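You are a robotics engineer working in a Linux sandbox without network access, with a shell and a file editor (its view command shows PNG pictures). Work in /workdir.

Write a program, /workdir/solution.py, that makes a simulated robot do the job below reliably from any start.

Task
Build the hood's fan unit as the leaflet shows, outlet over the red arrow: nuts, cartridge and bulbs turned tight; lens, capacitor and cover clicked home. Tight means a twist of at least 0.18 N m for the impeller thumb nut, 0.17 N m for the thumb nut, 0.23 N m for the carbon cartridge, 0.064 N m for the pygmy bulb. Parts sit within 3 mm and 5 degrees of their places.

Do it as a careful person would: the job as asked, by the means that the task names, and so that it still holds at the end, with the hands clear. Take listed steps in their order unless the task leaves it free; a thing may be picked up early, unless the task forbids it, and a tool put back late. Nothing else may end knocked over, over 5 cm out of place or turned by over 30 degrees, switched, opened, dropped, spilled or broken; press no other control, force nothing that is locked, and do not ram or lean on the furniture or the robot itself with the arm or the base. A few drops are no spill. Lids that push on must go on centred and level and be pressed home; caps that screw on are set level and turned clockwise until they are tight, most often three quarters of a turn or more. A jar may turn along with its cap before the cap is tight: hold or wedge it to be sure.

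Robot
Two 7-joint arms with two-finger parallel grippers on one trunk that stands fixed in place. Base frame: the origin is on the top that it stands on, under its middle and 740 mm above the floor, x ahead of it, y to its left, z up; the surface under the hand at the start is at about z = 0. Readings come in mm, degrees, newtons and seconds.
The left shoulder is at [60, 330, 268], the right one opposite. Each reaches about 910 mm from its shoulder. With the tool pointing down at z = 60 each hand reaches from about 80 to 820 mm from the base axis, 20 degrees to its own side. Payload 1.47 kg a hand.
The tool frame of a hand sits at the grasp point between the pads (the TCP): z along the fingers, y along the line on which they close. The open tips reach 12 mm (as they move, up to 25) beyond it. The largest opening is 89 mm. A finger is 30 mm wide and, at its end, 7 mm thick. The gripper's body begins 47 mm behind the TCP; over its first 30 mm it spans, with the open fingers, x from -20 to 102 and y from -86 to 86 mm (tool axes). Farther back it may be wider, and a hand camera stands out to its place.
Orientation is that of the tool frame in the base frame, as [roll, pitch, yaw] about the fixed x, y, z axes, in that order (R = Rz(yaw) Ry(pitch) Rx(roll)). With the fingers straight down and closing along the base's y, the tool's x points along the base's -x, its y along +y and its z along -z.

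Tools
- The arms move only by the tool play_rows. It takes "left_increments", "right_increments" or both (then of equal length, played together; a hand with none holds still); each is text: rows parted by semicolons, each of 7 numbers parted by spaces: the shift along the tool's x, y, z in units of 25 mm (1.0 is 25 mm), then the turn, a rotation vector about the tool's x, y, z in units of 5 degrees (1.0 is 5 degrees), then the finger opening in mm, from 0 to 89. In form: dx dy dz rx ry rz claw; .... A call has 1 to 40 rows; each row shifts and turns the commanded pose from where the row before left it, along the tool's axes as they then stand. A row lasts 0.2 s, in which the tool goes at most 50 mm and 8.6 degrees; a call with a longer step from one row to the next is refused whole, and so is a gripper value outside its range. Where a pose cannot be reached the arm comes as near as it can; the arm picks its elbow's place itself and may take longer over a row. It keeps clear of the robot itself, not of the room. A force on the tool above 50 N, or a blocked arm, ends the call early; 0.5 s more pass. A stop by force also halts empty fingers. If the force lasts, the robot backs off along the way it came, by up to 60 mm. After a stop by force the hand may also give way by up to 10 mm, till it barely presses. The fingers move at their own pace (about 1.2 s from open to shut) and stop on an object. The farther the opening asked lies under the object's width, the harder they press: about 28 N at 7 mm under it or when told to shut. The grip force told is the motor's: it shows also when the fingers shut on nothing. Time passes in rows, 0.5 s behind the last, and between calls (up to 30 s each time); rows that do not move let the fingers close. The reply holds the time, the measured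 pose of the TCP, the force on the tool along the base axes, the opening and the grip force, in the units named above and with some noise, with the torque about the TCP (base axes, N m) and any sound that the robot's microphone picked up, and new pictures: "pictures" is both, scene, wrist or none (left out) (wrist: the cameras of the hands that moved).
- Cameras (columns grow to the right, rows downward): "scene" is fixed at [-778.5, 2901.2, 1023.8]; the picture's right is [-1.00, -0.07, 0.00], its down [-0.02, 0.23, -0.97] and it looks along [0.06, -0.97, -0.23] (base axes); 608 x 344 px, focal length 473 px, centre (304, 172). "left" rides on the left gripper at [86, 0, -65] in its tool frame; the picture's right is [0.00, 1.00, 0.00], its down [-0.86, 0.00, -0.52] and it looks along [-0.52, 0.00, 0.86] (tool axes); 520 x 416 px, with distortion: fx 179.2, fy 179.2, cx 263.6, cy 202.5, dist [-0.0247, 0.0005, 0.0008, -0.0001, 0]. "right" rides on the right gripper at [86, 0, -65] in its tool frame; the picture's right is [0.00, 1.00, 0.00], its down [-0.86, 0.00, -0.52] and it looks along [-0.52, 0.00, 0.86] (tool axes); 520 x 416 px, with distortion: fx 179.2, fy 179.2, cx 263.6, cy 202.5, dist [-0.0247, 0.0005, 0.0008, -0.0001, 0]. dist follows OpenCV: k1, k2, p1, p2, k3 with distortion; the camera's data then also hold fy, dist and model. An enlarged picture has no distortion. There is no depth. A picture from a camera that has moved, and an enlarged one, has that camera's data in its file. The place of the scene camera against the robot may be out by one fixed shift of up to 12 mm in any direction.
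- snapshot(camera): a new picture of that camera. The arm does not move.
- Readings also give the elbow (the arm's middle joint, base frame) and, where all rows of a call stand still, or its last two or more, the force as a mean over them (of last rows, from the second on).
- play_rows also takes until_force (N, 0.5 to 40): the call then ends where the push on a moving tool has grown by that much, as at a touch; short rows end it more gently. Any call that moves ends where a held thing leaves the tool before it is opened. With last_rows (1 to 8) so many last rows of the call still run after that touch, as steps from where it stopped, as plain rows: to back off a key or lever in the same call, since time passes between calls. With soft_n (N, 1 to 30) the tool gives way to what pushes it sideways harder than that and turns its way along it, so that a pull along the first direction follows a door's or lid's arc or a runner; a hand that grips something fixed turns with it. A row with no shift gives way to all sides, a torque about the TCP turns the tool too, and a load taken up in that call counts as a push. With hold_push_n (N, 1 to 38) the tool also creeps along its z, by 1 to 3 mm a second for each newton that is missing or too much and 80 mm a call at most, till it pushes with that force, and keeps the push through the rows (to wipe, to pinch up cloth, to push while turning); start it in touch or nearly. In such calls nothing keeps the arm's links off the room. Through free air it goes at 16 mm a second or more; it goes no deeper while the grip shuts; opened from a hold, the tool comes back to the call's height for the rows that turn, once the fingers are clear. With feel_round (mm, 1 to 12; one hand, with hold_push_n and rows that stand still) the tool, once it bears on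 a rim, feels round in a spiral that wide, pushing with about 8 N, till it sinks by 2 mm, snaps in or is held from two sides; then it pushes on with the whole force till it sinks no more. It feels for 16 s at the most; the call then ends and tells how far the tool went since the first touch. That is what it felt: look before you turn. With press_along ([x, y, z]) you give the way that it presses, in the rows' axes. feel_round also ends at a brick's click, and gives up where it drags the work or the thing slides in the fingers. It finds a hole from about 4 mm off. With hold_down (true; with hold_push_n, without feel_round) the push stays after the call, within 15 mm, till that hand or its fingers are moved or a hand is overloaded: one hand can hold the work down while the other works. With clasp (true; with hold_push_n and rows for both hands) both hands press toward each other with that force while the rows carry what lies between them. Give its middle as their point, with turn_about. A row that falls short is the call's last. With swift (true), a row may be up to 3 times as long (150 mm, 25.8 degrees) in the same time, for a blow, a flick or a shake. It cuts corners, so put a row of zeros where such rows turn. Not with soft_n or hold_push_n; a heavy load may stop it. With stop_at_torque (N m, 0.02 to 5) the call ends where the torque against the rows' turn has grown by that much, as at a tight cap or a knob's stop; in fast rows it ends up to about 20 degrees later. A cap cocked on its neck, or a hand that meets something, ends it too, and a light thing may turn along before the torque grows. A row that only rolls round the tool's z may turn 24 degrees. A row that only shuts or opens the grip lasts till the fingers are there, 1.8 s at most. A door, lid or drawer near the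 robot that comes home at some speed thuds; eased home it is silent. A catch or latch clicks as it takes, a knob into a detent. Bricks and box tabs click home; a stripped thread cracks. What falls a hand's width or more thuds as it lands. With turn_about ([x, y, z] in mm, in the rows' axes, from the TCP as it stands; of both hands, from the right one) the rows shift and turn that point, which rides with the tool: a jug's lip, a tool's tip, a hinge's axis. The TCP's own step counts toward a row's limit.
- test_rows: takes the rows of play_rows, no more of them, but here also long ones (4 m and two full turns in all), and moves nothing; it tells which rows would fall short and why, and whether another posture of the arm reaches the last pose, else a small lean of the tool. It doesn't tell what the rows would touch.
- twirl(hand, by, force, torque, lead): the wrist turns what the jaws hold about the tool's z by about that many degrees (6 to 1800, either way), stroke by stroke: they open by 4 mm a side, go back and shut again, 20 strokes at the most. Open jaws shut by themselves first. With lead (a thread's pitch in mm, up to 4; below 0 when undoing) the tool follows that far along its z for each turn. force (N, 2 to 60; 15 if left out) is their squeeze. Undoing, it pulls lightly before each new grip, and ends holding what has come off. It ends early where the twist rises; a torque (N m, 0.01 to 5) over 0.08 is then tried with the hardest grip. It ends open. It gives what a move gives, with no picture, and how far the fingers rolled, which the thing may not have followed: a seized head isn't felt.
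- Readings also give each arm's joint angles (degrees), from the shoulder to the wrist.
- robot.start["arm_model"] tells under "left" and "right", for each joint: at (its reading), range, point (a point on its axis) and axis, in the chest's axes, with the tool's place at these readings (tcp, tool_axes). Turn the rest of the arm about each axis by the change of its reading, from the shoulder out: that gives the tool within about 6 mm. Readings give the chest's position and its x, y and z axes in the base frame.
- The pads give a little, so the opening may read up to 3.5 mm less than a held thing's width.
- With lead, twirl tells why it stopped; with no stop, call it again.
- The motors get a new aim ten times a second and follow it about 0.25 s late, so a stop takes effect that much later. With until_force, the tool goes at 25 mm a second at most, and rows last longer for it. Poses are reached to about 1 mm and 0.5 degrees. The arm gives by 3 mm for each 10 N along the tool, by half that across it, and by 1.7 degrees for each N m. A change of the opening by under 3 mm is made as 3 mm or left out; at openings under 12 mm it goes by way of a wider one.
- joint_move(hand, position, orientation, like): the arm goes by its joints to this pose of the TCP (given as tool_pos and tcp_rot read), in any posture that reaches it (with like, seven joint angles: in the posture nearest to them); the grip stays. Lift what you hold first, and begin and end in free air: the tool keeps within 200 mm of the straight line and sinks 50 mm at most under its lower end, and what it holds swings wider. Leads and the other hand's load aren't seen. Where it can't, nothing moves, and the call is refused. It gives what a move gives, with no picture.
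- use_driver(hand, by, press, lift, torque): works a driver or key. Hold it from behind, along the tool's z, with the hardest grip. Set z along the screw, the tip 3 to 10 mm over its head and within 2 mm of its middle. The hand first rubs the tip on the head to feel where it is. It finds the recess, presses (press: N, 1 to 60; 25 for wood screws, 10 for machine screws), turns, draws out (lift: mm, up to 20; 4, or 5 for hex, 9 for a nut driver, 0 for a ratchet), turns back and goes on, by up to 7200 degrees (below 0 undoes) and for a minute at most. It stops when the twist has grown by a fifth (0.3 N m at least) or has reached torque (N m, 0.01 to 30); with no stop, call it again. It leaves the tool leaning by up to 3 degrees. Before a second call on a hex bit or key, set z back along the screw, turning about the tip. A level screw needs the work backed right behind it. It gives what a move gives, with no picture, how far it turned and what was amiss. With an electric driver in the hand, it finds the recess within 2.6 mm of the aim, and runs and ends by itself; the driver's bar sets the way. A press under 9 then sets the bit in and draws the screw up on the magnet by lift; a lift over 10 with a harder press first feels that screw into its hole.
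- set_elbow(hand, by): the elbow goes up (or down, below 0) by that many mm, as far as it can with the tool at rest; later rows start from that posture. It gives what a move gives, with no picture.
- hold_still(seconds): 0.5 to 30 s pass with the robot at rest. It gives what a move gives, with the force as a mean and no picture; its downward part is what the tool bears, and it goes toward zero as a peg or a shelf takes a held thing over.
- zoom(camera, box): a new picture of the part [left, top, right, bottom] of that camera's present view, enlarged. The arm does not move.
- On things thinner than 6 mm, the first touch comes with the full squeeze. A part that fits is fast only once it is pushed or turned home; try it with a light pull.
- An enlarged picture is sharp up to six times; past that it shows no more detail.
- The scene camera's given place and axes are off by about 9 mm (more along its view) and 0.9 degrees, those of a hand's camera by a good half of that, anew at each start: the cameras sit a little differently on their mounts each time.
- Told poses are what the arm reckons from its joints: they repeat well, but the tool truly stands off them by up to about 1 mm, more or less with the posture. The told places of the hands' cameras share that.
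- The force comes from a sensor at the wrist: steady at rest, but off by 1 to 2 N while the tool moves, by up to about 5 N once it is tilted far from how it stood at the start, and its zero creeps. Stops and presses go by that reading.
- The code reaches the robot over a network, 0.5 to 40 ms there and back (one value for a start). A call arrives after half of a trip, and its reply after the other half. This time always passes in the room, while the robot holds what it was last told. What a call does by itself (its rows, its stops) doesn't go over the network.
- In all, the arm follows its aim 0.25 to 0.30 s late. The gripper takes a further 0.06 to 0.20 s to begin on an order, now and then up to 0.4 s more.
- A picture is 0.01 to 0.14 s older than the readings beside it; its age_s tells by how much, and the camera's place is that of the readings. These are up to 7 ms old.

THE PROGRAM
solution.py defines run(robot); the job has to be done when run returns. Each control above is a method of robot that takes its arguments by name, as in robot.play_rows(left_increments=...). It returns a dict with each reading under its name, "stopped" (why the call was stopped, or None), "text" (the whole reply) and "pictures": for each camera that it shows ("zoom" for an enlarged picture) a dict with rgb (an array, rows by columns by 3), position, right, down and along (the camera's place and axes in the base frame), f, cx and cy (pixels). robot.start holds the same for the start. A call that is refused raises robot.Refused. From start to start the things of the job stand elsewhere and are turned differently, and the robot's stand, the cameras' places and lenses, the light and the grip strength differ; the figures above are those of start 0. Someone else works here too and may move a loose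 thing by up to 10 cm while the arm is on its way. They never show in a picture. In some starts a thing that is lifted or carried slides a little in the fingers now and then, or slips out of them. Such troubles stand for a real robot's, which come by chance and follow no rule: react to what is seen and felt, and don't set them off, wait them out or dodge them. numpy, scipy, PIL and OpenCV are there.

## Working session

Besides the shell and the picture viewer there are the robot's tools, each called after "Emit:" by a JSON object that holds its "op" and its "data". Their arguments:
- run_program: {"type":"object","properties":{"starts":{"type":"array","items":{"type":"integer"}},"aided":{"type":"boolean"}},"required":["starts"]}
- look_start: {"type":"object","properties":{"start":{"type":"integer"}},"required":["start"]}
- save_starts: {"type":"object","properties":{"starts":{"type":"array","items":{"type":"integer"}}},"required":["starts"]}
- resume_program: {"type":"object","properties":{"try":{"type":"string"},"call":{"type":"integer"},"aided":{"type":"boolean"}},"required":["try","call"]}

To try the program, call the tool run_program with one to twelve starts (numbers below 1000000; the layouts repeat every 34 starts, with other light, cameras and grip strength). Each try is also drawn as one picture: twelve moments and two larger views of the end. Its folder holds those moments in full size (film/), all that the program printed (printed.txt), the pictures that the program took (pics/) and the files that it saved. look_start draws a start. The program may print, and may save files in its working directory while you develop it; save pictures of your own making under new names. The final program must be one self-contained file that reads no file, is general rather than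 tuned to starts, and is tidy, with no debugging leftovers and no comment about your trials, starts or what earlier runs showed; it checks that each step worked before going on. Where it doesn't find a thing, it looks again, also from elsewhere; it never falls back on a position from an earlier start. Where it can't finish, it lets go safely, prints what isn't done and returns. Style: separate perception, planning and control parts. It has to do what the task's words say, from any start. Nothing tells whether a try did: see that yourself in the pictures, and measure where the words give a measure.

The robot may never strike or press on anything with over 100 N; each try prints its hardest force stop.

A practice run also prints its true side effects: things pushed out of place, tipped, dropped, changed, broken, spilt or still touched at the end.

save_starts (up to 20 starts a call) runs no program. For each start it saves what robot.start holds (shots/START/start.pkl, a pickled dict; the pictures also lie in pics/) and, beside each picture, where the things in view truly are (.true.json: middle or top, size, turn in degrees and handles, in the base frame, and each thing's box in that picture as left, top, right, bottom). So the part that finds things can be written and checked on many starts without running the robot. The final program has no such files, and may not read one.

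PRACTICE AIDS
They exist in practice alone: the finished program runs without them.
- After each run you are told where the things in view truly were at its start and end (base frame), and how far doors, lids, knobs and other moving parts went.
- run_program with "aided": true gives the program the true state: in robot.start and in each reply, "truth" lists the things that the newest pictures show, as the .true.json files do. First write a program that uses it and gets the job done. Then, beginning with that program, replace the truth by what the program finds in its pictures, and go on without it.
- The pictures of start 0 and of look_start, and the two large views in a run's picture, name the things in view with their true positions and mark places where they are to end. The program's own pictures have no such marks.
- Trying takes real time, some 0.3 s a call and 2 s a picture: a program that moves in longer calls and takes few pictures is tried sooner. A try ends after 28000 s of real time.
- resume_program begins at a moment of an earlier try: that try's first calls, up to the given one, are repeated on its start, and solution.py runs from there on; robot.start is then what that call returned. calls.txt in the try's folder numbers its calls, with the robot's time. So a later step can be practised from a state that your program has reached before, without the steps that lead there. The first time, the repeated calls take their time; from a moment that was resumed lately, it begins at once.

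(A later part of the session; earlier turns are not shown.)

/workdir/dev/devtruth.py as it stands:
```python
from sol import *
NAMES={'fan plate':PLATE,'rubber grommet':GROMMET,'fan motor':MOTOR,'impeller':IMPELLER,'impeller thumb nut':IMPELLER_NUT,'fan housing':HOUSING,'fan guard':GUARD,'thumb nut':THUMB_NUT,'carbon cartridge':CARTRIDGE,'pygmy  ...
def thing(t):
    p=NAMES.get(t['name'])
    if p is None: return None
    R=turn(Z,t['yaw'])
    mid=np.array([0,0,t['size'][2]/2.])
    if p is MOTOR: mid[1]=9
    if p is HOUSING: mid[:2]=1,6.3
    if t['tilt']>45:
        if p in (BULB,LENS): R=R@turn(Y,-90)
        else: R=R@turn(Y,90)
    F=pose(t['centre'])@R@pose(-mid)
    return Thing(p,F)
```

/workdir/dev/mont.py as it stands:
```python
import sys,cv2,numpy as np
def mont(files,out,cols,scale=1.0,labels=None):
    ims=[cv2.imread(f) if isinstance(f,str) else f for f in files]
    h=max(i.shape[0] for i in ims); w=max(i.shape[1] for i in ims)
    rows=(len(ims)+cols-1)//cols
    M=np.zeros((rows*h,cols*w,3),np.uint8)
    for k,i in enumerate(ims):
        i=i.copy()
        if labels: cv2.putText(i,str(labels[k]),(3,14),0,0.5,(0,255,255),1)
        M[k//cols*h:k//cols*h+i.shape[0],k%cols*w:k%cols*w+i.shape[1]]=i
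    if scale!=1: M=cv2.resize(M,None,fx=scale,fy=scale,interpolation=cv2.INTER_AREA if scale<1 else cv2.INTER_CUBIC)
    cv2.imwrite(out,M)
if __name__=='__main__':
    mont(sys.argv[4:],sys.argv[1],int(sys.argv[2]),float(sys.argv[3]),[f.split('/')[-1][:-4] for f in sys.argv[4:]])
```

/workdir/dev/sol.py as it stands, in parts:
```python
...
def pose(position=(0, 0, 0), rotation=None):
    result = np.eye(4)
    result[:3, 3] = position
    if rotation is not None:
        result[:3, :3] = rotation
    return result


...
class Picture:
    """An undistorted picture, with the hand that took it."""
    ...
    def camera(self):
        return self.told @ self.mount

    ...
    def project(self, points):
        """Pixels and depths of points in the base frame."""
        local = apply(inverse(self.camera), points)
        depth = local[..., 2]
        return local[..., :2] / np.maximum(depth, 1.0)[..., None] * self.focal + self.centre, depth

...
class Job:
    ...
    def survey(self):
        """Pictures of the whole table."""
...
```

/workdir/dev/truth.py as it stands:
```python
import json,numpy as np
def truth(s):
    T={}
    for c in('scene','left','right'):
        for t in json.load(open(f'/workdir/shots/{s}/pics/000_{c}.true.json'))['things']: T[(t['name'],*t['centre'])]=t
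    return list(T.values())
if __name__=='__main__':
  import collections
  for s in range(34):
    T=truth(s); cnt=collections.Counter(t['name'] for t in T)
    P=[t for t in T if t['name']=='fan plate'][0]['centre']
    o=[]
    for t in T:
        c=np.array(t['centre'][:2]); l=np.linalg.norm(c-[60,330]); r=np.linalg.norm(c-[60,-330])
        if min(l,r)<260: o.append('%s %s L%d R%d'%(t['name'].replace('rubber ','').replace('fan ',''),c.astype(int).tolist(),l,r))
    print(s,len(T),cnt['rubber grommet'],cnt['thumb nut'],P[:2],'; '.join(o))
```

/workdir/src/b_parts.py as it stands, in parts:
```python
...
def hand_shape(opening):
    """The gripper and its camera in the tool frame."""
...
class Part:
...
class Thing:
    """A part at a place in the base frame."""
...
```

Emit:
{"op": "run_program", "data": {"starts": [57,58,59,60,61,62,63,64,65,66,67], "aided": true}}

```text
start 57: the program ran to its end; ended at 66 s after 98 calls; force stops 0; side effects: none; picture: runs/027_start57/film.png
truly, at the start (base frame, mm): fan plate middle [293.0, 244.0, 60.0], turned -87.0 degrees; rubber grommet middle [344.0, 505.0, 5.0], turned 29.0 degrees; rubber grommet middle [219.0, 482.0, 5.0], turned 168.0 degrees; rubber grommet middle [70.0, 173.0, 5.0], turned -102.0 degrees; fan motor middle [76.0, 450.0, 30.0], turned 166.0 degrees; impeller middle [200.0, 659.0, 18.0], turned 96.0 degrees; fan housing middle [488.0, 550.0, 45.0], turned 107.0 degrees; fan guard middle [167.0, -38.0, 11.0], turned -175.0 degrees; impeller thumb nut middle [320.0, 701.0, 14.0], turned -112.0 degrees; thumb nut middle [536.0, -152.0, 9.0], turned -46.0 degrees; thumb nut middle [339.0, 7.0, 9.0], turned -174.0 degrees; carbon cartridge middle [429.0, -34.0, 20.0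], turned -90.0 degrees; pygmy bulb middle [471.0, 384.0, 33.0], turned -94.0 degrees; pygmy bulb middle [472.0, 256.0, 13.0], turned -21.0 degrees; lamp lens middle [419.0, -145.0, 38.0], turned -90.0 degrees; capacitor middle [472.0, 128.0, 12.0], turned 100.0 degrees
truly, at the end (base frame, mm): fan plate middle [293.0, 244.0, 60.0], turned -87.0 degrees; rubber grommet middle [344.0, 505.0, 5.0], turned 29.0 degrees; rubber grommet middle [219.0, 482.0, 5.0], turned 168.0 degrees; rubber grommet middle [70.0, 173.0, 5.0], turned -102.0 degrees; fan motor middle [76.0, 450.0, 30.0], turned 166.0 degrees; impeller middle [200.0, 659.0, 18.0], turned 96.0 degrees; fan housing middle [488.0, 550.0, 45.0], turned 107.0 degrees; fan guard middle [167.0, -38.0, 11.0], turned -175.0 degrees; impeller thumb nut middle [320.0, 701.0, 14.0], turned -112.0 degrees; thumb nut middle [536.0, -152.0, 9.0], turned -46.0 degrees; thumb nut middle [339.0, 7.0, 9.0], turned -174.0 degrees; carbon cartridge middle [429.0, -34.0, 20.0], turned -90.0 degrees; pygmy bulb middle [471.0, 384.0, 33.0], turned -94.0 degrees; pygmy bulb middle [472.0, 256.0, 13.0], turned -21.0 degrees; lamp lens middle [419.0, -145.0, 38.0], turned -90.0 degrees; capacitor middle [472.0, 128.0, 12.0], turned 100.0 degrees
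[39] surveyed 27.6
[39] views left 4 [297. 240. 155.]
[67] mount left [ 0.93  6.22 -5.77] [ 0.31  0.13 -0.34] plate [293.34 244.08  -0.07] -87.09 0.93
[67] t 41.6
[70] views right 4 [293.42 244.21 154.93]
[98] mount right [0.56 4.66 3.29] [-0.17 -0.05 -0.26] plate [291.78 243.69  -0.12] -86.92 0.89
[98] t 66.2

start 58: the program ran to its end; ended at 66 s after 98 calls; force stops 0; side effects: none; picture: runs/027_start58/film.png
truly, at the start (base frame, mm): fan plate middle [292.0, -204.0, 60.0], turned -84.0 degrees; rubber grommet middle [305.0, 170.0, 5.0], turned -51.0 degrees; fan motor middle [321.0, 29.0, 30.0], turned -99.0 degrees; impeller middle [142.0, 133.0, 18.0], turned -77.0 degrees; fan housing middle [468.0, 87.0, 45.0], turned -94.0 degrees; fan guard middle [260.0, -486.0, 11.0], turned -9.0 degrees; impeller thumb nut middle [225.0, 265.0, 14.0], turned -28.0 degrees; thumb nut middle [229.0, -694.0, 9.0], turned -123.0 degrees; thumb nut middle [197.0, -620.0, 9.0], turned -161.0 degrees; carbon cartridge middle [478.0, -459.0, 20.0], turned -97.0 degrees; pygmy bulb middle [507.0, -53.0, 13.0], turned 12.0 degrees; pygmy bulb middle [521.0, -148.0, 33.0], turned -90.0 degrees; lamp lens middle [498.0, -636.0, 25.0], turned 3.0 degrees; capacitor middle [500.0, -340.0, 12.0], turned -172.0 degrees; terminal cover middle [515.0, -265.0, 11.0], turned 130.0 degrees; leaflet middle [673.0, -230.0, 133.0], turned -90.0 degrees
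truly, at the end (base frame, mm): fan plate middle [292.0, -204.0, 60.0], turned -84.0 degrees; rubber grommet middle [107.0, -77.0, 5.0], turned -38.0 degrees; rubber grommet middle [96.0, -17.0, 5.0], turned 160.0 degrees; rubber grommet middle [305.0, 170.0, 5.0], turned -51.0 degrees; fan motor middle [321.0, 29.0, 30.0], turned -99.0 degrees; impeller middle [142.0, 133.0, 18.0], turned -77.0 degrees; fan housing middle [468.0, 87.0, 45.0], turned -94.0 degrees; fan guard middle [260.0, -486.0, 11.0], turned -9.0 degrees; impeller thumb nut middle [225.0, 265.0, 14.0], turned -28.0 degrees; carbon cartridge middle [478.0, -459.0, 20.0], turned -97.0 degrees; pygmy bulb middle [507.0, -53.0, 13.0], turned 12.0 degrees; pygmy bulb middle [521.0, -148.0, 33.0], turned -90.0 degrees; lamp lens middle [498.0, -636.0, 25.0], turned 3.0 degrees; capacitor middle [500.0, -340.0, 12.0], turned -172.0 degrees; terminal cover middle [515.0, -265.0, 11.0], turned 130.0 degrees; bulb holder middle [521.0, -120.0, 10.0], turned -90.0 degrees
[39] surveyed 27.1
[39] views left 4 [ 296. -208.  155.]
[67] mount left [ 2.7  -1.45  1.45] [ 0.04  0.05 -0.6 ] plate [ 293.91 -204.82    0.13] -83.39 0.88
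[67] t 41.5
[70] views right 4 [ 293.83 -204.48  155.13]
[98] mount right [-3.06 -3.76 -9.69] [0.43 0.35 0.01] plate [ 292.82 -204.69    0.2 ] -83.41 0.91
[98] t 65.9

start 59: the program ran to its end; ended at 70 s after 98 calls; force stops 0; side effects: none; picture: runs/027_start59/film.png
truly, at the start (base frame, mm): fan plate middle [331.0, -15.0, 60.0], turned -88.0 degrees; rubber grommet middle [113.0, -5.0, 5.0], turned 97.0 degrees; rubber grommet middle [344.0, 507.0, 5.0], turned -166.0 degrees; rubber grommet middle [171.0, 312.0, 5.0], turned -18.0 degrees; fan motor middle [277.0, 228.0, 30.0], turned 8.0 degrees; impeller middle [299.0, 364.0, 18.0], turned -90.0 degrees; fan housing middle [573.0, 388.0, 45.0], turned 125.0 degrees; fan guard middle [239.0, -347.0, 11.0], turned -1.0 degrees; impeller thumb nut middle [117.0, 139.0, 14.0], turned 140.0 degrees; thumb nut middle [232.0, -513.0, 9.0], turned -166.0 degrees; thumb nut middle [362.0, -483.0, 9.0], turned 139.0 degrees; carbon cartridge middle [473.0, -251.0, 20.0], turned -86.0 degrees; pygmy bulb middle [446.0, 181.0, 13.0], turned 17.0 degrees; pygmy bulb middle [564.0, 172.0, 13.0], turned -179.0 degrees; lamp lens middle [574.0, -392.0, 25.0], turned 120.0 degrees; capacitor middle [516.0, -117.0, 12.0], turned -80.0 degrees
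truly, at the end (base frame, mm): fan plate middle [331.0, -15.0, 60.0], turned -88.0 degrees; rubber grommet middle [113.0, -5.0, 5.0], turned 97.0 degrees; rubber grommet middle [344.0, 507.0, 5.0], turned -166.0 degrees; rubber grommet middle [171.0, 312.0, 5.0], turned -18.0 degrees; fan motor middle [277.0, 228.0, 30.0], turned 8.0 degrees; impeller middle [299.0, 364.0, 18.0], turned -90.0 degrees; fan housing middle [573.0, 388.0, 45.0], turned 125.0 degrees; fan guard middle [239.0, -347.0, 11.0], turned -1.0 degrees; impeller thumb nut middle [117.0, 139.0, 14.0], turned 140.0 degrees; thumb nut middle [232.0, -513.0, 9.0], turned -166.0 degrees; thumb nut middle [362.0, -483.0, 9.0], turned 139.0 degrees; carbon cartridge middle [473.0, -251.0, 20.0], turned -86.0 degrees; pygmy bulb middle [446.0, 181.0, 13.0], turned 17.0 degrees; pygmy bulb middle [564.0, 172.0, 13.0], turned -179.0 degrees; lamp lens middle [574.0, -392.0, 25.0], turned 120.0 degrees; capacitor middle [516.0, -117.0, 12.0], turned -80.0 degrees
[39] surveyed 30.1
[39] views left 4 [335. -19. 155.]
[67] mount left [-0.29 -2.54 -2.2 ] [ 0.25  0.2  -0.02] plate [332.11 -15.6    0.05] -88.05 0.94
[67] t 44.8
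[70] views right 4 [332.28 -15.74 155.05]
[98] mount right [ 0.55 -1.54 -1.59] [ 0.79  0.17 -0.43] plate [330.75 -15.01   0.03] -87.8 0.89
[98] t 70.1

start 60: the program ran to its end; ended at 57 s after 83 calls; force stops 0; side effects: none; picture: runs/027_start60/film.png
truly, at the start (base frame, mm): fan plate middle [326.0, 397.0, 60.0], turned -87.0 degrees; rubber grommet middle [150.0, 421.0, 5.0], turned -22.0 degrees; rubber grommet middle [340.0, 733.0, 5.0], turned 21.0 degrees; rubber grommet middle [355.0, 665.0, 5.0], turned 177.0 degrees; fan motor middle [64.0, 654.0, 30.0], turned -24.0 degrees; impeller middle [236.0, 823.0, 18.0], turned -77.0 degrees; fan housing middle [484.0, 704.0, 45.0], turned -91.0 degrees; fan guard middle [304.0, 115.0, 11.0], turned -88.0 degrees; impeller thumb nut middle [225.0, 713.0, 14.0], turned -85.0 degrees; thumb nut middle [236.0, -48.0, 9.0], turned 20.0 degrees; thumb nut middle [411.0, -19.0, 9.0], turned -110.0 degrees; carbon cartridge middle [472.0, 149.0, 20.0], turned -82.0 degrees; pygmy bulb middle [513.0, 395.0, 13.0], turned 79.0 degrees; pygmy bulb middle [329.0, 594.0, 13.0], turned 103.0 degrees; lamp lens middle [61.0, 125.0, 25.0], turned -85.0 degrees; capacitor middle [506.0, 12.0, 12.0], turned 97.0 degrees
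truly, at the end (base frame, mm): fan plate middle [326.0, 397.0, 60.0], turned -87.0 degrees; rubber grommet middle [150.0, 421.0, 5.0], turned -22.0 degrees; rubber grommet middle [340.0, 733.0, 5.0], turned 21.0 degrees; rubber grommet middle [355.0, 665.0, 5.0], turned 177.0 degrees; fan motor middle [64.0, 654.0, 30.0], turned -24.0 degrees; impeller middle [236.0, 823.0, 18.0], turned -77.0 degrees; fan housing middle [484.0, 704.0, 45.0], turned -91.0 degrees; fan guard middle [304.0, 115.0, 11.0], turned -88.0 degrees; impeller thumb nut middle [225.0, 713.0, 14.0], turned -85.0 degrees; thumb nut middle [236.0, -48.0, 9.0], turned 20.0 degrees; thumb nut middle [411.0, -19.0, 9.0], turned -110.0 degrees; carbon cartridge middle [472.0, 149.0, 20.0], turned -82.0 degrees; pygmy bulb middle [513.0, 395.0, 13.0], turned 79.0 degrees; pygmy bulb middle [329.0, 594.0, 13.0], turned 103.0 degrees; lamp lens middle [61.0, 125.0, 25.0], turned -85.0 degrees; capacitor middle [506.0, 12.0, 12.0], turned 97.0 degrees
[39] surveyed 26.2
[39] views left 4 [330. 393. 155.]
[67] mount left [-5.08 -2.64  2.35] [-0.12  0.18  0.2 ] plate [325.46 397.34  -0.03] -86.66 0.88
[67] t 39.9
[70] views right 4 [241.98 282.49 155.11]
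[81] no glide False
[82] no glide False
[83] no glide False
[83] mount right [-0.3  -1.25 -7.08] [-0.56  0.57  0.17] plate [330.06 398.48  -0.08] -86.78 0.95
[83] t 57.0

start 61: the program ran to its end; ended at 56 s after 83 calls; force stops 0; side effects: none; picture: runs/027_start61/film.png
truly, at the start (base frame, mm): fan plate middle [337.0, 396.0, 60.0], turned -87.0 degrees; rubber grommet middle [130.0, 607.0, 5.0], turned -46.0 degrees; rubber grommet middle [316.0, 911.0, 5.0], turned -73.0 degrees; rubber grommet middle [116.0, 550.0, 5.0], turned 104.0 degrees; fan motor middle [282.0, 621.0, 30.0], turned -63.0 degrees; impeller middle [161.0, 763.0, 18.0], turned -82.0 degrees; fan housing middle [453.0, 736.0, 45.0], turned -93.0 degrees; fan guard middle [213.0, 73.0, 11.0], turned -168.0 degrees; impeller thumb nut middle [307.0, 753.0, 14.0], turned -83.0 degrees; thumb nut middle [164.0, 220.0, 9.0], turned 159.0 degrees; thumb nut middle [138.0, -91.0, 9.0], turned 23.0 degrees; carbon cartridge middle [438.0, 100.0, 20.0], turned 127.0 degrees; pygmy bulb middle [516.0, 522.0, 33.0], turned -81.0 degrees; pygmy bulb middle [596.0, 643.0, 13.0], turned 14.0 degrees; lamp lens middle [443.0, -49.0, 25.0], turned 97.0 degrees; capacitor middle [521.0, 277.0, 12.0], turned 68.0 degrees
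truly, at the end (base frame, mm): fan plate middle [337.0, 396.0, 60.0], turned -87.0 degrees; rubber grommet middle [130.0, 607.0, 5.0], turned -46.0 degrees; rubber grommet middle [316.0, 911.0, 5.0], turned -73.0 degrees; rubber grommet middle [116.0, 550.0, 5.0], turned 104.0 degrees; fan motor middle [282.0, 621.0, 30.0], turned -63.0 degrees; impeller middle [161.0, 763.0, 18.0], turned -82.0 degrees; fan housing middle [453.0, 736.0, 45.0], turned -93.0 degrees; fan guard middle [213.0, 73.0, 11.0], turned -168.0 degrees; impeller thumb nut middle [307.0, 753.0, 14.0], turned -83.0 degrees; thumb nut middle [164.0, 220.0, 9.0], turned 159.0 degrees; carbon cartridge middle [438.0, 100.0, 20.0], turned 127.0 degrees; pygmy bulb middle [516.0, 522.0, 33.0], turned -81.0 degrees; pygmy bulb middle [596.0, 643.0, 13.0], turned 14.0 degrees; lamp lens middle [443.0, -49.0, 25.0], turned 97.0 degrees; capacitor middle [521.0, 277.0, 12.0], turned 68.0 degrees; terminal cover middle [515.0, 375.0, 11.0], turned -98.0 degrees
[39] surveyed 26.1
[39] views left 4 [341. 392. 155.]
[67] mount left [-9.16 -3.4   2.65] [ 0.42 -0.4  -0.04] plate [337.18 396.55   0.08] -86.69 0.89
[67] t 39.8
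[70] views right 4 [253.69 281.31 154.91]
[81] no glide False
[82] no glide False
[83] no glide False
[83] mount right [-1.23  1.22 -2.75] [0.35 0.23 0.1 ] plate [337.11 397.87   0.05] -87.3 0.92
[83] t 55.6

start 62: the program ran to its end; ended at 65 s after 98 calls; force stops 0; side effects: none; picture: runs/027_start62/film.png
truly, at the start (base frame, mm): fan plate middle [324.0, -119.0, 60.0], turned -92.0 degrees; rubber grommet middle [400.0, 84.0, 5.0], turned -104.0 degrees; rubber grommet middle [397.0, 217.0, 5.0], turned 135.0 degrees; rubber grommet middle [398.0, 267.0, 5.0], turned -64.0 degrees; fan motor middle [112.0, 126.0, 30.0], turned -168.0 degrees; impeller middle [279.0, 255.0, 18.0], turned -90.0 degrees; fan housing middle [573.0, 271.0, 45.0], turned -162.0 degrees; fan guard middle [231.0, -410.0, 11.0], turned -95.0 degrees; impeller thumb nut middle [285.0, 150.0, 14.0], turned 146.0 degrees; thumb nut middle [240.0, -613.0, 9.0], turned 136.0 degrees; thumb nut middle [545.0, -528.0, 9.0], turned 101.0 degrees; carbon cartridge middle [489.0, -354.0, 20.0], turned -90.0 degrees; pygmy bulb middle [542.0, 99.0, 13.0], turned -91.0 degrees; pygmy bulb middle [346.0, 115.0, 13.0], turned -113.0 degrees; lamp lens middle [642.0, -438.0, 25.0], turned 75.0 degrees; capacitor middle [507.0, -234.0, 12.0], turned -4.0 degrees
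truly, at the end (base frame, mm): fan plate middle [324.0, -119.0, 60.0], turned -92.0 degrees; rubber grommet middle [400.0, 84.0, 5.0], turned -104.0 degrees; rubber grommet middle [397.0, 217.0, 5.0], turned 135.0 degrees; rubber grommet middle [398.0, 267.0, 5.0], turned -64.0 degrees; fan motor middle [112.0, 126.0, 30.0], turned -168.0 degrees; impeller middle [279.0, 255.0, 18.0], turned -90.0 degrees; fan housing middle [573.0, 271.0, 45.0], turned -162.0 degrees; fan guard middle [231.0, -410.0, 11.0], turned -95.0 degrees; impeller thumb nut middle [285.0, 150.0, 14.0], turned 146.0 degrees; thumb nut middle [240.0, -613.0, 9.0], turned 136.0 degrees; thumb nut middle [545.0, -528.0, 9.0], turned 101.0 degrees; carbon cartridge middle [489.0, -354.0, 20.0], turned -90.0 degrees; pygmy bulb middle [542.0, 99.0, 13.0], turned -91.0 degrees; pygmy bulb middle [346.0, 115.0, 13.0], turned -113.0 degrees; lamp lens middle [642.0, -438.0, 25.0], turned 75.0 degrees; capacitor middle [507.0, -234.0, 12.0], turned -4.0 degrees
[39] surveyed 27.6
[39] views left 4 [ 328. -123.  155.]
[67] mount left [-0.82  0.1  -6.72] [ 0.43  0.06 -0.32] plate [ 325.3  -118.77    0.  ] -91.7 0.93
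[67] t 41.9
[70] views right 4 [ 325.43 -118.76  155.  ]
[98] mount right [-5.29  0.56 -0.8 ] [-0.4   0.09 -0.26] plate [ 323.95 -119.11    0.01] -91.36 0.89
[98] t 65.1

start 63: the program ran to its end; ended at 67 s after 98 calls; force stops 0; side effects: none; picture: runs/027_start63/film.png
truly, at the start (base frame, mm): fan plate middle [254.0, -219.0, 60.0], turned -93.0 degrees; rubber grommet middle [459.0, 240.0, 5.0], turned -54.0 degrees; rubber grommet middle [230.0, 111.0, 5.0], turned -90.0 degrees; rubber grommet middle [241.0, 8.0, 5.0], turned 22.0 degrees; fan motor middle [325.0, -1.0, 30.0], turned -96.0 degrees; impeller middle [253.0, 235.0, 18.0], turned 35.0 degrees; fan housing middle [474.0, 75.0, 45.0], turned -90.0 degrees; fan guard middle [206.0, -495.0, 11.0], turned -3.0 degrees; impeller thumb nut middle [596.0, 38.0, 14.0], turned 34.0 degrees; thumb nut middle [500.0, -463.0, 9.0], turned 22.0 degrees; thumb nut middle [302.0, -635.0, 9.0], turned -64.0 degrees; carbon cartridge middle [582.0, -593.0, 20.0], turned -122.0 degrees; pygmy bulb middle [459.0, -72.0, 13.0], turned -32.0 degrees; pygmy bulb middle [449.0, -256.0, 13.0], turned 88.0 degrees; lamp lens middle [107.0, -656.0, 25.0], turned -92.0 degrees; capacitor middle [512.0, -362.0, 12.0], turned -55.0 degrees
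truly, at the end (base frame, mm): fan plate middle [254.0, -219.0, 60.0], turned -93.0 degrees; rubber grommet middle [459.0, 240.0, 5.0], turned -54.0 degrees; rubber grommet middle [230.0, 111.0, 5.0], turned -90.0 degrees; rubber grommet middle [241.0, 8.0, 5.0], turned 22.0 degrees; fan motor middle [325.0, -1.0, 30.0], turned -96.0 degrees; impeller middle [253.0, 235.0, 18.0], turned 35.0 degrees; fan housing middle [474.0, 75.0, 45.0], turned -90.0 degrees; fan guard middle [206.0, -495.0, 11.0], turned -3.0 degrees; impeller thumb nut middle [596.0, 38.0, 14.0], turned 34.0 degrees; thumb nut middle [500.0, -463.0, 9.0], turned 22.0 degrees; thumb nut middle [302.0, -635.0, 9.0], turned -64.0 degrees; carbon cartridge middle [582.0, -593.0, 20.0], turned -122.0 degrees; pygmy bulb middle [459.0, -72.0, 13.0], turned -32.0 degrees; pygmy bulb middle [449.0, -256.0, 13.0], turned 88.0 degrees; lamp lens middle [107.0, -656.0, 25.0], turned -92.0 degrees; capacitor middle [512.0, -362.0, 12.0], turned -55.0 degrees
[39] surveyed 27.4
[39] views left 4 [ 258. -223.  155.]
[67] mount left [ 0.05 -0.81 -7.64] [ 0.02 -0.23 -0.32] plate [ 255.27 -219.42   -0.21] -92.64 0.91
[67] t 42.5
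[70] views right 4 [ 345.4  -223.51  154.66]
[98] mount right [ 0.71 -6.04 -4.28] [ 0.35 -0.05  0.03] plate [ 254.2  -218.1    -0.11] -93.61 0.9
[98] t 67.2

start 64: the program ran to its end; ended at 66 s after 98 calls; force stops 0; side effects: none; picture: runs/027_start64/film.png
truly, at the start (base frame, mm): fan plate middle [345.0, 181.0, 60.0], turned -90.0 degrees; rubber grommet middle [325.0, 426.0, 5.0], turned -133.0 degrees; rubber grommet middle [143.0, 299.0, 5.0], turned 17.0 degrees; rubber grommet middle [102.0, 213.0, 5.0], turned 121.0 degrees; fan motor middle [198.0, 418.0, 30.0], turned 12.0 degrees; impeller middle [239.0, 581.0, 18.0], turned -41.0 degrees; fan housing middle [453.0, 463.0, 45.0], turned -82.0 degrees; fan guard middle [304.0, -87.0, 11.0], turned -90.0 degrees; impeller thumb nut middle [420.0, 665.0, 14.0], turned 27.0 degrees; thumb nut middle [419.0, -317.0, 9.0], turned -80.0 degrees; thumb nut middle [83.0, -117.0, 9.0], turned 94.0 degrees; carbon cartridge middle [469.0, -73.0, 20.0], turned -92.0 degrees; pygmy bulb middle [528.0, 255.0, 33.0], turned -102.0 degrees; pygmy bulb middle [516.0, 200.0, 33.0], turned -102.0 degrees; lamp lens middle [433.0, -236.0, 38.0], turned -90.0 degrees; capacitor middle [587.0, -185.0, 12.0], turned -132.0 degrees
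truly, at the end (base frame, mm): fan plate middle [345.0, 181.0, 60.0], turned -90.0 degrees; rubber grommet middle [325.0, 426.0, 5.0], turned -133.0 degrees; rubber grommet middle [143.0, 299.0, 5.0], turned 17.0 degrees; rubber grommet middle [102.0, 213.0, 5.0], turned 121.0 degrees; fan motor middle [198.0, 418.0, 30.0], turned 12.0 degrees; impeller middle [239.0, 581.0, 18.0], turned -41.0 degrees; fan housing middle [453.0, 463.0, 45.0], turned -82.0 degrees; fan guard middle [304.0, -87.0, 11.0], turned -90.0 degrees; impeller thumb nut middle [420.0, 665.0, 14.0], turned 27.0 degrees; carbon cartridge middle [469.0, -73.0, 20.0], turned -92.0 degrees; pygmy bulb middle [528.0, 255.0, 33.0], turned -102.0 degrees; pygmy bulb middle [516.0, 200.0, 33.0], turned -102.0 degrees; lamp lens middle [433.0, -236.0, 38.0], turned -90.0 degrees; capacitor middle [587.0, -185.0, 12.0], turned -132.0 degrees; terminal cover middle [528.0, 96.0, 11.0], turned 113.0 degrees; bulb holder middle [522.0, 228.0, 10.0], turned -102.0 degrees
[39] surveyed 27.8
[39] views left 4 [349. 177. 155.]
[67] mount left [ 5.29 -4.02 -8.7 ] [-0.11  0.29 -0.16] plate [344.47 180.49  -0.08] -89.84 0.92
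[67] t 41.5
[70] views right 4 [344.57 180.37 154.92]
[98] mount right [ 0.49  2.83 -7.37] [-0.4   0.17 -0.94] plate [344.81 181.98  -0.21] -89.28 0.82
[98] t 66.0

start 65: the program ran to its end; ended at 66 s after 98 calls; force stops 0; side effects: none; picture: runs/027_start65/film.png
truly, at the start (base frame, mm): fan plate middle [322.0, 288.0, 60.0], turned -88.0 degrees; rubber grommet middle [488.0, 469.0, 5.0], turned -101.0 degrees; rubber grommet middle [167.0, 480.0, 5.0], turned 151.0 degrees; rubber grommet middle [293.0, 555.0, 5.0], turned 85.0 degrees; fan motor middle [70.0, 444.0, 30.0], turned -107.0 degrees; impeller middle [287.0, 652.0, 18.0], turned -97.0 degrees; fan housing middle [525.0, 656.0, 45.0], turned 106.0 degrees; fan guard middle [187.0, 11.0, 11.0], turned 166.0 degrees; impeller thumb nut middle [245.0, 486.0, 14.0], turned 52.0 degrees; thumb nut middle [349.0, 48.0, 9.0], turned 131.0 degrees; thumb nut middle [403.0, -133.0, 9.0], turned -132.0 degrees; carbon cartridge middle [484.0, 45.0, 20.0], turned -90.0 degrees; pygmy bulb middle [322.0, 482.0, 13.0], turned -12.0 degrees; pygmy bulb middle [484.0, 298.0, 13.0], turned 91.0 degrees; lamp lens middle [570.0, -177.0, 25.0], turned -89.0 degrees; capacitor middle [525.0, 151.0, 12.0], turned 90.0 degrees
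truly, at the end (base frame, mm): fan plate middle [322.0, 288.0, 60.0], turned -88.0 degrees; rubber grommet middle [488.0, 469.0, 5.0], turned -101.0 degrees; rubber grommet middle [167.0, 480.0, 5.0], turned 151.0 degrees; rubber grommet middle [293.0, 555.0, 5.0], turned 85.0 degrees; fan motor middle [70.0, 444.0, 30.0], turned -107.0 degrees; impeller middle [287.0, 652.0, 18.0], turned -97.0 degrees; fan housing middle [525.0, 656.0, 45.0], turned 106.0 degrees; fan guard middle [187.0, 11.0, 11.0], turned 166.0 degrees; impeller thumb nut middle [245.0, 486.0, 14.0], turned 52.0 degrees; thumb nut middle [349.0, 48.0, 9.0], turned 131.0 degrees; thumb nut middle [403.0, -133.0, 9.0], turned -132.0 degrees; carbon cartridge middle [484.0, 45.0, 20.0], turned -90.0 degrees; pygmy bulb middle [322.0, 482.0, 13.0], turned -12.0 degrees; pygmy bulb middle [484.0, 298.0, 13.0], turned 91.0 degrees; lamp lens middle [570.0, -177.0, 25.0], turned -89.0 degrees; capacitor middle [525.0, 151.0, 12.0], turned 90.0 degrees
[39] surveyed 27.8
[39] views left 4 [326. 284. 155.]
[67] mount left [ 3.77 -5.6  -2.65] [ 0.19  0.08 -0.14] plate [320.58 288.04   0.  ] -87.85 0.89
[67] t 41.3
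[70] views right 4 [325.12 178.27 155.1 ]
[98] mount right [-0.34  0.51 -9.69] [0.12 0.03 0.35] plate [323.24 286.71  -0.05] -89.08 0.91
[98] t 65.8

start 66: the program ran to its end; ended at 64 s after 98 calls; force stops 0; side effects: none; picture: runs/027_start66/film.png
truly, at the start (base frame, mm): fan plate middle [280.0, -232.0, 60.0], turned -1.0 degrees; rubber grommet middle [232.0, 291.0, 5.0], turned -180.0 degrees; rubber grommet middle [541.0, -11.0, 5.0], turned 67.0 degrees; rubber grommet middle [469.0, -105.0, 5.0], turned 148.0 degrees; fan motor middle [333.0, -20.0, 30.0], turned -123.0 degrees; impeller middle [257.0, 154.0, 18.0], turned -73.0 degrees; fan housing middle [534.0, 192.0, 45.0], turned 21.0 degrees; fan guard middle [503.0, -625.0, 11.0], turned 10.0 degrees; impeller thumb nut middle [302.0, 311.0, 14.0], turned -172.0 degrees; thumb nut middle [280.0, -467.0, 9.0], turned -149.0 degrees; thumb nut middle [333.0, -522.0, 9.0], turned 111.0 degrees; carbon cartridge middle [482.0, -443.0, 20.0], turned -85.0 degrees; pygmy bulb middle [499.0, -320.0, 13.0], turned -6.0 degrees; pygmy bulb middle [447.0, 3.0, 13.0], turned -8.0 degrees; lamp lens middle [86.0, -504.0, 25.0], turned -62.0 degrees; capacitor middle [202.0, -407.0, 12.0], turned 175.0 degrees
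truly, at the end (base frame, mm): fan plate middle [280.0, -232.0, 60.0], turned -1.0 degrees; rubber grommet middle [232.0, 291.0, 5.0], turned -180.0 degrees; rubber grommet middle [541.0, -11.0, 5.0], turned 67.0 degrees; rubber grommet middle [469.0, -105.0, 5.0], turned 148.0 degrees; fan motor middle [333.0, -20.0, 30.0], turned -123.0 degrees; impeller middle [257.0, 154.0, 18.0], turned -73.0 degrees; fan housing middle [534.0, 192.0, 45.0], turned 21.0 degrees; fan guard middle [503.0, -625.0, 11.0], turned 10.0 degrees; impeller thumb nut middle [302.0, 311.0, 14.0], turned -172.0 degrees; thumb nut middle [280.0, -467.0, 9.0], turned -149.0 degrees; thumb nut middle [333.0, -522.0, 9.0], turned 111.0 degrees; carbon cartridge middle [482.0, -443.0, 20.0], turned -85.0 degrees; pygmy bulb middle [499.0, -320.0, 13.0], turned -6.0 degrees; pygmy bulb middle [447.0, 3.0, 13.0], turned -8.0 degrees; lamp lens middle [86.0, -504.0, 25.0], turned -62.0 degrees; capacitor middle [202.0, -407.0, 12.0], turned 175.0 degrees
[39] surveyed 26.2
[39] views left 4 [ 284. -236.  155.]
[67] mount left [-0.31 -1.93 -3.99] [ 0.13 -0.1  -0.29] plate [ 278.94 -233.63   -0.23] 0.04 0.82
[67] t 40.7
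[70] views right 4 [ 279.16 -233.38  154.77]
[98] mount right [ 2.06  2.42 -8.87] [-0.24  0.3   0.6 ] plate [ 279.79 -232.09   -0.21] -1.02 0.91
[98] t 64.4

start 67: the program ran to its end; ended at 65 s after 98 calls; force stops 0; side effects: none; picture: runs/027_start67/film.png
truly, at the start (base frame, mm): fan plate middle [337.0, 108.0, 60.0], turned -91.0 degrees; rubber grommet middle [138.0, 96.0, 5.0], turned -91.0 degrees; rubber grommet middle [181.0, 65.0, 5.0], turned -126.0 degrees; rubber grommet middle [309.0, 433.0, 5.0], turned 151.0 degrees; fan motor middle [337.0, 335.0, 30.0], turned -91.0 degrees; impeller middle [168.0, 494.0, 18.0], turned -87.0 degrees; fan housing middle [474.0, 375.0, 45.0], turned -90.0 degrees; fan guard middle [280.0, -167.0, 11.0], turned -91.0 degrees; impeller thumb nut middle [211.0, 368.0, 14.0], turned 53.0 degrees; thumb nut middle [317.0, -385.0, 9.0], turned -26.0 degrees; thumb nut middle [152.0, -236.0, 9.0], turned 58.0 degrees; carbon cartridge middle [484.0, -155.0, 20.0], turned -90.0 degrees; pygmy bulb middle [507.0, 247.0, 13.0], turned 180.0 degrees; pygmy bulb middle [506.0, 150.0, 33.0], turned -93.0 degrees; lamp lens middle [487.0, -317.0, 25.0], turned 12.0 degrees; capacitor middle [526.0, -32.0, 12.0], turned 162.0 degrees
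truly, at the end (base frame, mm): fan plate middle [337.0, 108.0, 60.0], turned -91.0 degrees; rubber grommet middle [138.0, 96.0, 5.0], turned -91.0 degrees; rubber grommet middle [181.0, 65.0, 5.0], turned -126.0 degrees; rubber grommet middle [309.0, 433.0, 5.0], turned 151.0 degrees; fan motor middle [337.0, 335.0, 30.0], turned -91.0 degrees; impeller middle [168.0, 494.0, 18.0], turned -87.0 degrees; fan housing middle [474.0, 375.0, 45.0], turned -90.0 degrees; fan guard middle [280.0, -167.0, 11.0], turned -91.0 degrees; impeller thumb nut middle [211.0, 368.0, 14.0], turned 53.0 degrees; thumb nut middle [317.0, -385.0, 9.0], turned -26.0 degrees; thumb nut middle [152.0, -236.0, 9.0], turned 58.0 degrees; carbon cartridge middle [484.0, -155.0, 20.0], turned -90.0 degrees; pygmy bulb middle [507.0, 247.0, 13.0], turned 180.0 degrees; pygmy bulb middle [506.0, 150.0, 33.0], turned -93.0 degrees; lamp lens middle [487.0, -317.0, 25.0], turned 12.0 degrees; capacitor middle [526.0, -32.0, 12.0], turned 162.0 degrees
[39] surveyed 26.6
[39] views left 4 [341. 104. 155.]
[67] mount left [-5.09 -0.71  3.66] [-0.09  0.06 -0.49] plate [335.88 107.83   0.08] -89.59 0.89
[67] t 40.5
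[70] views right 4 [336.11 107.77 155.08]
[98] mount right [ 1.24 -4.16  3.44] [-0.59  0.27  0.18] plate [336.98 108.59   0.11] -90.97 0.84
[98] t 64.8
```

```bash
cd /workdir/dev && cat > data.py <<'E'
import pickle,glob
from devtruth import *
import truth as TT
def unpack(d,mount):
    R=d['told'][:3,:3]
    data=dict(rgb=cv2.imdecode(d['png'],1),right=R[:,0],down=R[:,1],along=R[:,2],position=d['told'][:3,3],f=d['f'],cx=d['c'][0]+.5,cy=d['c'][1]+.5)
    return Picture(data,mount,d['hand'],[Thing(Part('hand',hand_shape(89)[1]),d['tool'])])
def load(s,calibrated=True):
    D=pickle.load(open(glob.glob(f'/workdir/runs/02[5-7]_start{s+34}/survey.pkl')[0],'rb'))
    pics=[unpack(d,D['mount'][d['hand']] if calibrated else pose()) for d in D['pics']]
    T={}
    for t in TT.truth(s)+[t for _,_,L in D['truth'] for t in L]:
        if not any(k[0]==t['name'] and np.abs(np.array(k[1:])-t['centre']).max()<3 for k in T): T[(t['name'],*t['centre'])]=t
    return pics,list(T.values()),D
E
cat > t_a.py <<'E'
from data import *
from collections import Counter
from mont import mont
for s in range(34):
    pics,T,D=load(s)
    c=Counter(t['name'] for t in T)
    print(s,len(T),{k:v for k,v in c.items() if k not in NAMES or v!={'rubber grommet':3,'thumb nut':2,'pygmy bulb':2}.get(k,1)},[k for k in NAMES if k not in c],[(t['centre'],t['yaw']) for t in T if t['name']=='leaflet'])
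def mosaic(pics,z=0):
    xs,ys=np.meshgrid(np.arange(760,-80,-1.),np.arange(-850,1050,1.),indexing='ij'); P=np.stack([xs,ys,xs*0+z],-1)
    best=np.full(xs.shape,1e9); out=np.zeros(xs.shape+(3,),np.uint8)
    for p in pics:
        uv,d=p.project(P); ok=(uv>0).all(-1)&(uv<p.size-1).all(-1)&(d>0)
        c=np.where(ok,np.linalg.norm(P[...,:2]-p.camera[:2,3],axis=-1),1e9); m=c<best; best[m]=c[m]
        out[m]=cv2.remap(p.rgb,uv.astype(np.float32),None,1)[m]
    return out[:,::-1,::-1]
mont([mosaic(load(s)[0]) for s in (3,21,29)],'../v/a.png',1,0.7)
E
OMP_NUM_THREADS=1 python t_a.py | cut -c1-250
```

```text
0 17 {} ['bulb holder'] []
1 22 {'leaflet': 1, 'large flame cap': 1, 'wire retainer': 1, 'spent carbon cassette': 1} [] [([673.0, -230.0, 133.0], -90.0)]
2 16 {} ['terminal cover', 'bulb holder'] []
3 17 {} ['bulb holder'] []
4 16 {} ['terminal cover', 'bulb holder'] []
5 18 {'leaflet': 1} ['bulb holder'] [([673.0, -30.0, 133.0], -90.0)]
6 18 {} [] []
7 17 {} ['bulb holder'] []
8 17 {} ['bulb holder'] []
9 18 {'leaflet': 1} ['bulb holder'] [([673.0, -130.0, 133.0], -90.0)]
10 16 {} ['terminal cover', 'bulb holder'] []
11 22 {'large flame cap': 1, 'leaflet': 1, 'wire retainer': 1, 'spent carbon cassette': 1} [] [([673.0, -230.0, 133.0], -90.0)]
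12 17 {} ['bulb holder'] []
13 21 {'leaflet': 1, 'large flame cap': 1, 'spent carbon cassette': 1} [] [([673.0, -30.0, 133.0], -90.0)]
14 16 {} ['terminal cover', 'bulb holder'] []
15 17 {} ['bulb holder'] []
16 24 {'leaflet': 1, 'large flame cap': 1, 'large burner crown': 1, 'knob bezel': 1, 'spent carbon cassette': 1, 'clogged grease cassette': 1} [] [([662.0, -50.0, 133.0], -92.0)]
17 16 {} ['terminal cover', 'bulb holder'] []
18 16 {} ['terminal cover', 'bulb holder'] []
19 16 {} ['terminal cover', 'bulb holder'] []
20 21 {'leaflet': 1, 'pan stand': 1, 'large flame cap': 1} [] [([673.0, 170.0, 133.0], -90.0)]
21 24 {'knob bezel': 1, 'stove knob': 1, 'leaflet': 2, 'pan stand': 1, 'large flame cap': 1} [] [([598.0, -640.0, 133.0], -90.0), ([623.0, 320.0, 133.0], -90.0)]
22 25 {'leaflet': 1, 'pan stand': 1, 'drip dish': 1, 'large flame cap': 1, 'large burner crown': 1, 'spent carbon cassette': 1, 'clogged grease cassette': 1} [] [([673.0, 70.0, 133.0], -90.0)]
23 17 {} ['bulb holder'] []
24 22 {'leaflet': 1, 'large flame cap': 1, 'wire retainer': 1, 'spent carbon cassette': 1} [] [([673.0, -230.0, 133.0], -90.0)]
25 16 {} ['terminal cover', 'bulb holder'] []
26 16 {} ['terminal cover', 'bulb holder'] []
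27 18 {} [] []
28 16 {} ['terminal cover', 'bulb holder'] []
29 16 {} ['terminal cover', 'bulb holder'] []
30 19 {'leaflet': 1} [] [([673.0, 170.0, 133.0], -90.0)]
31 16 {} ['terminal cover', 'bulb holder'] []
32 16 {} ['terminal cover', 'bulb holder'] []
33 16 {} ['terminal cover', 'bulb holder'] []
```

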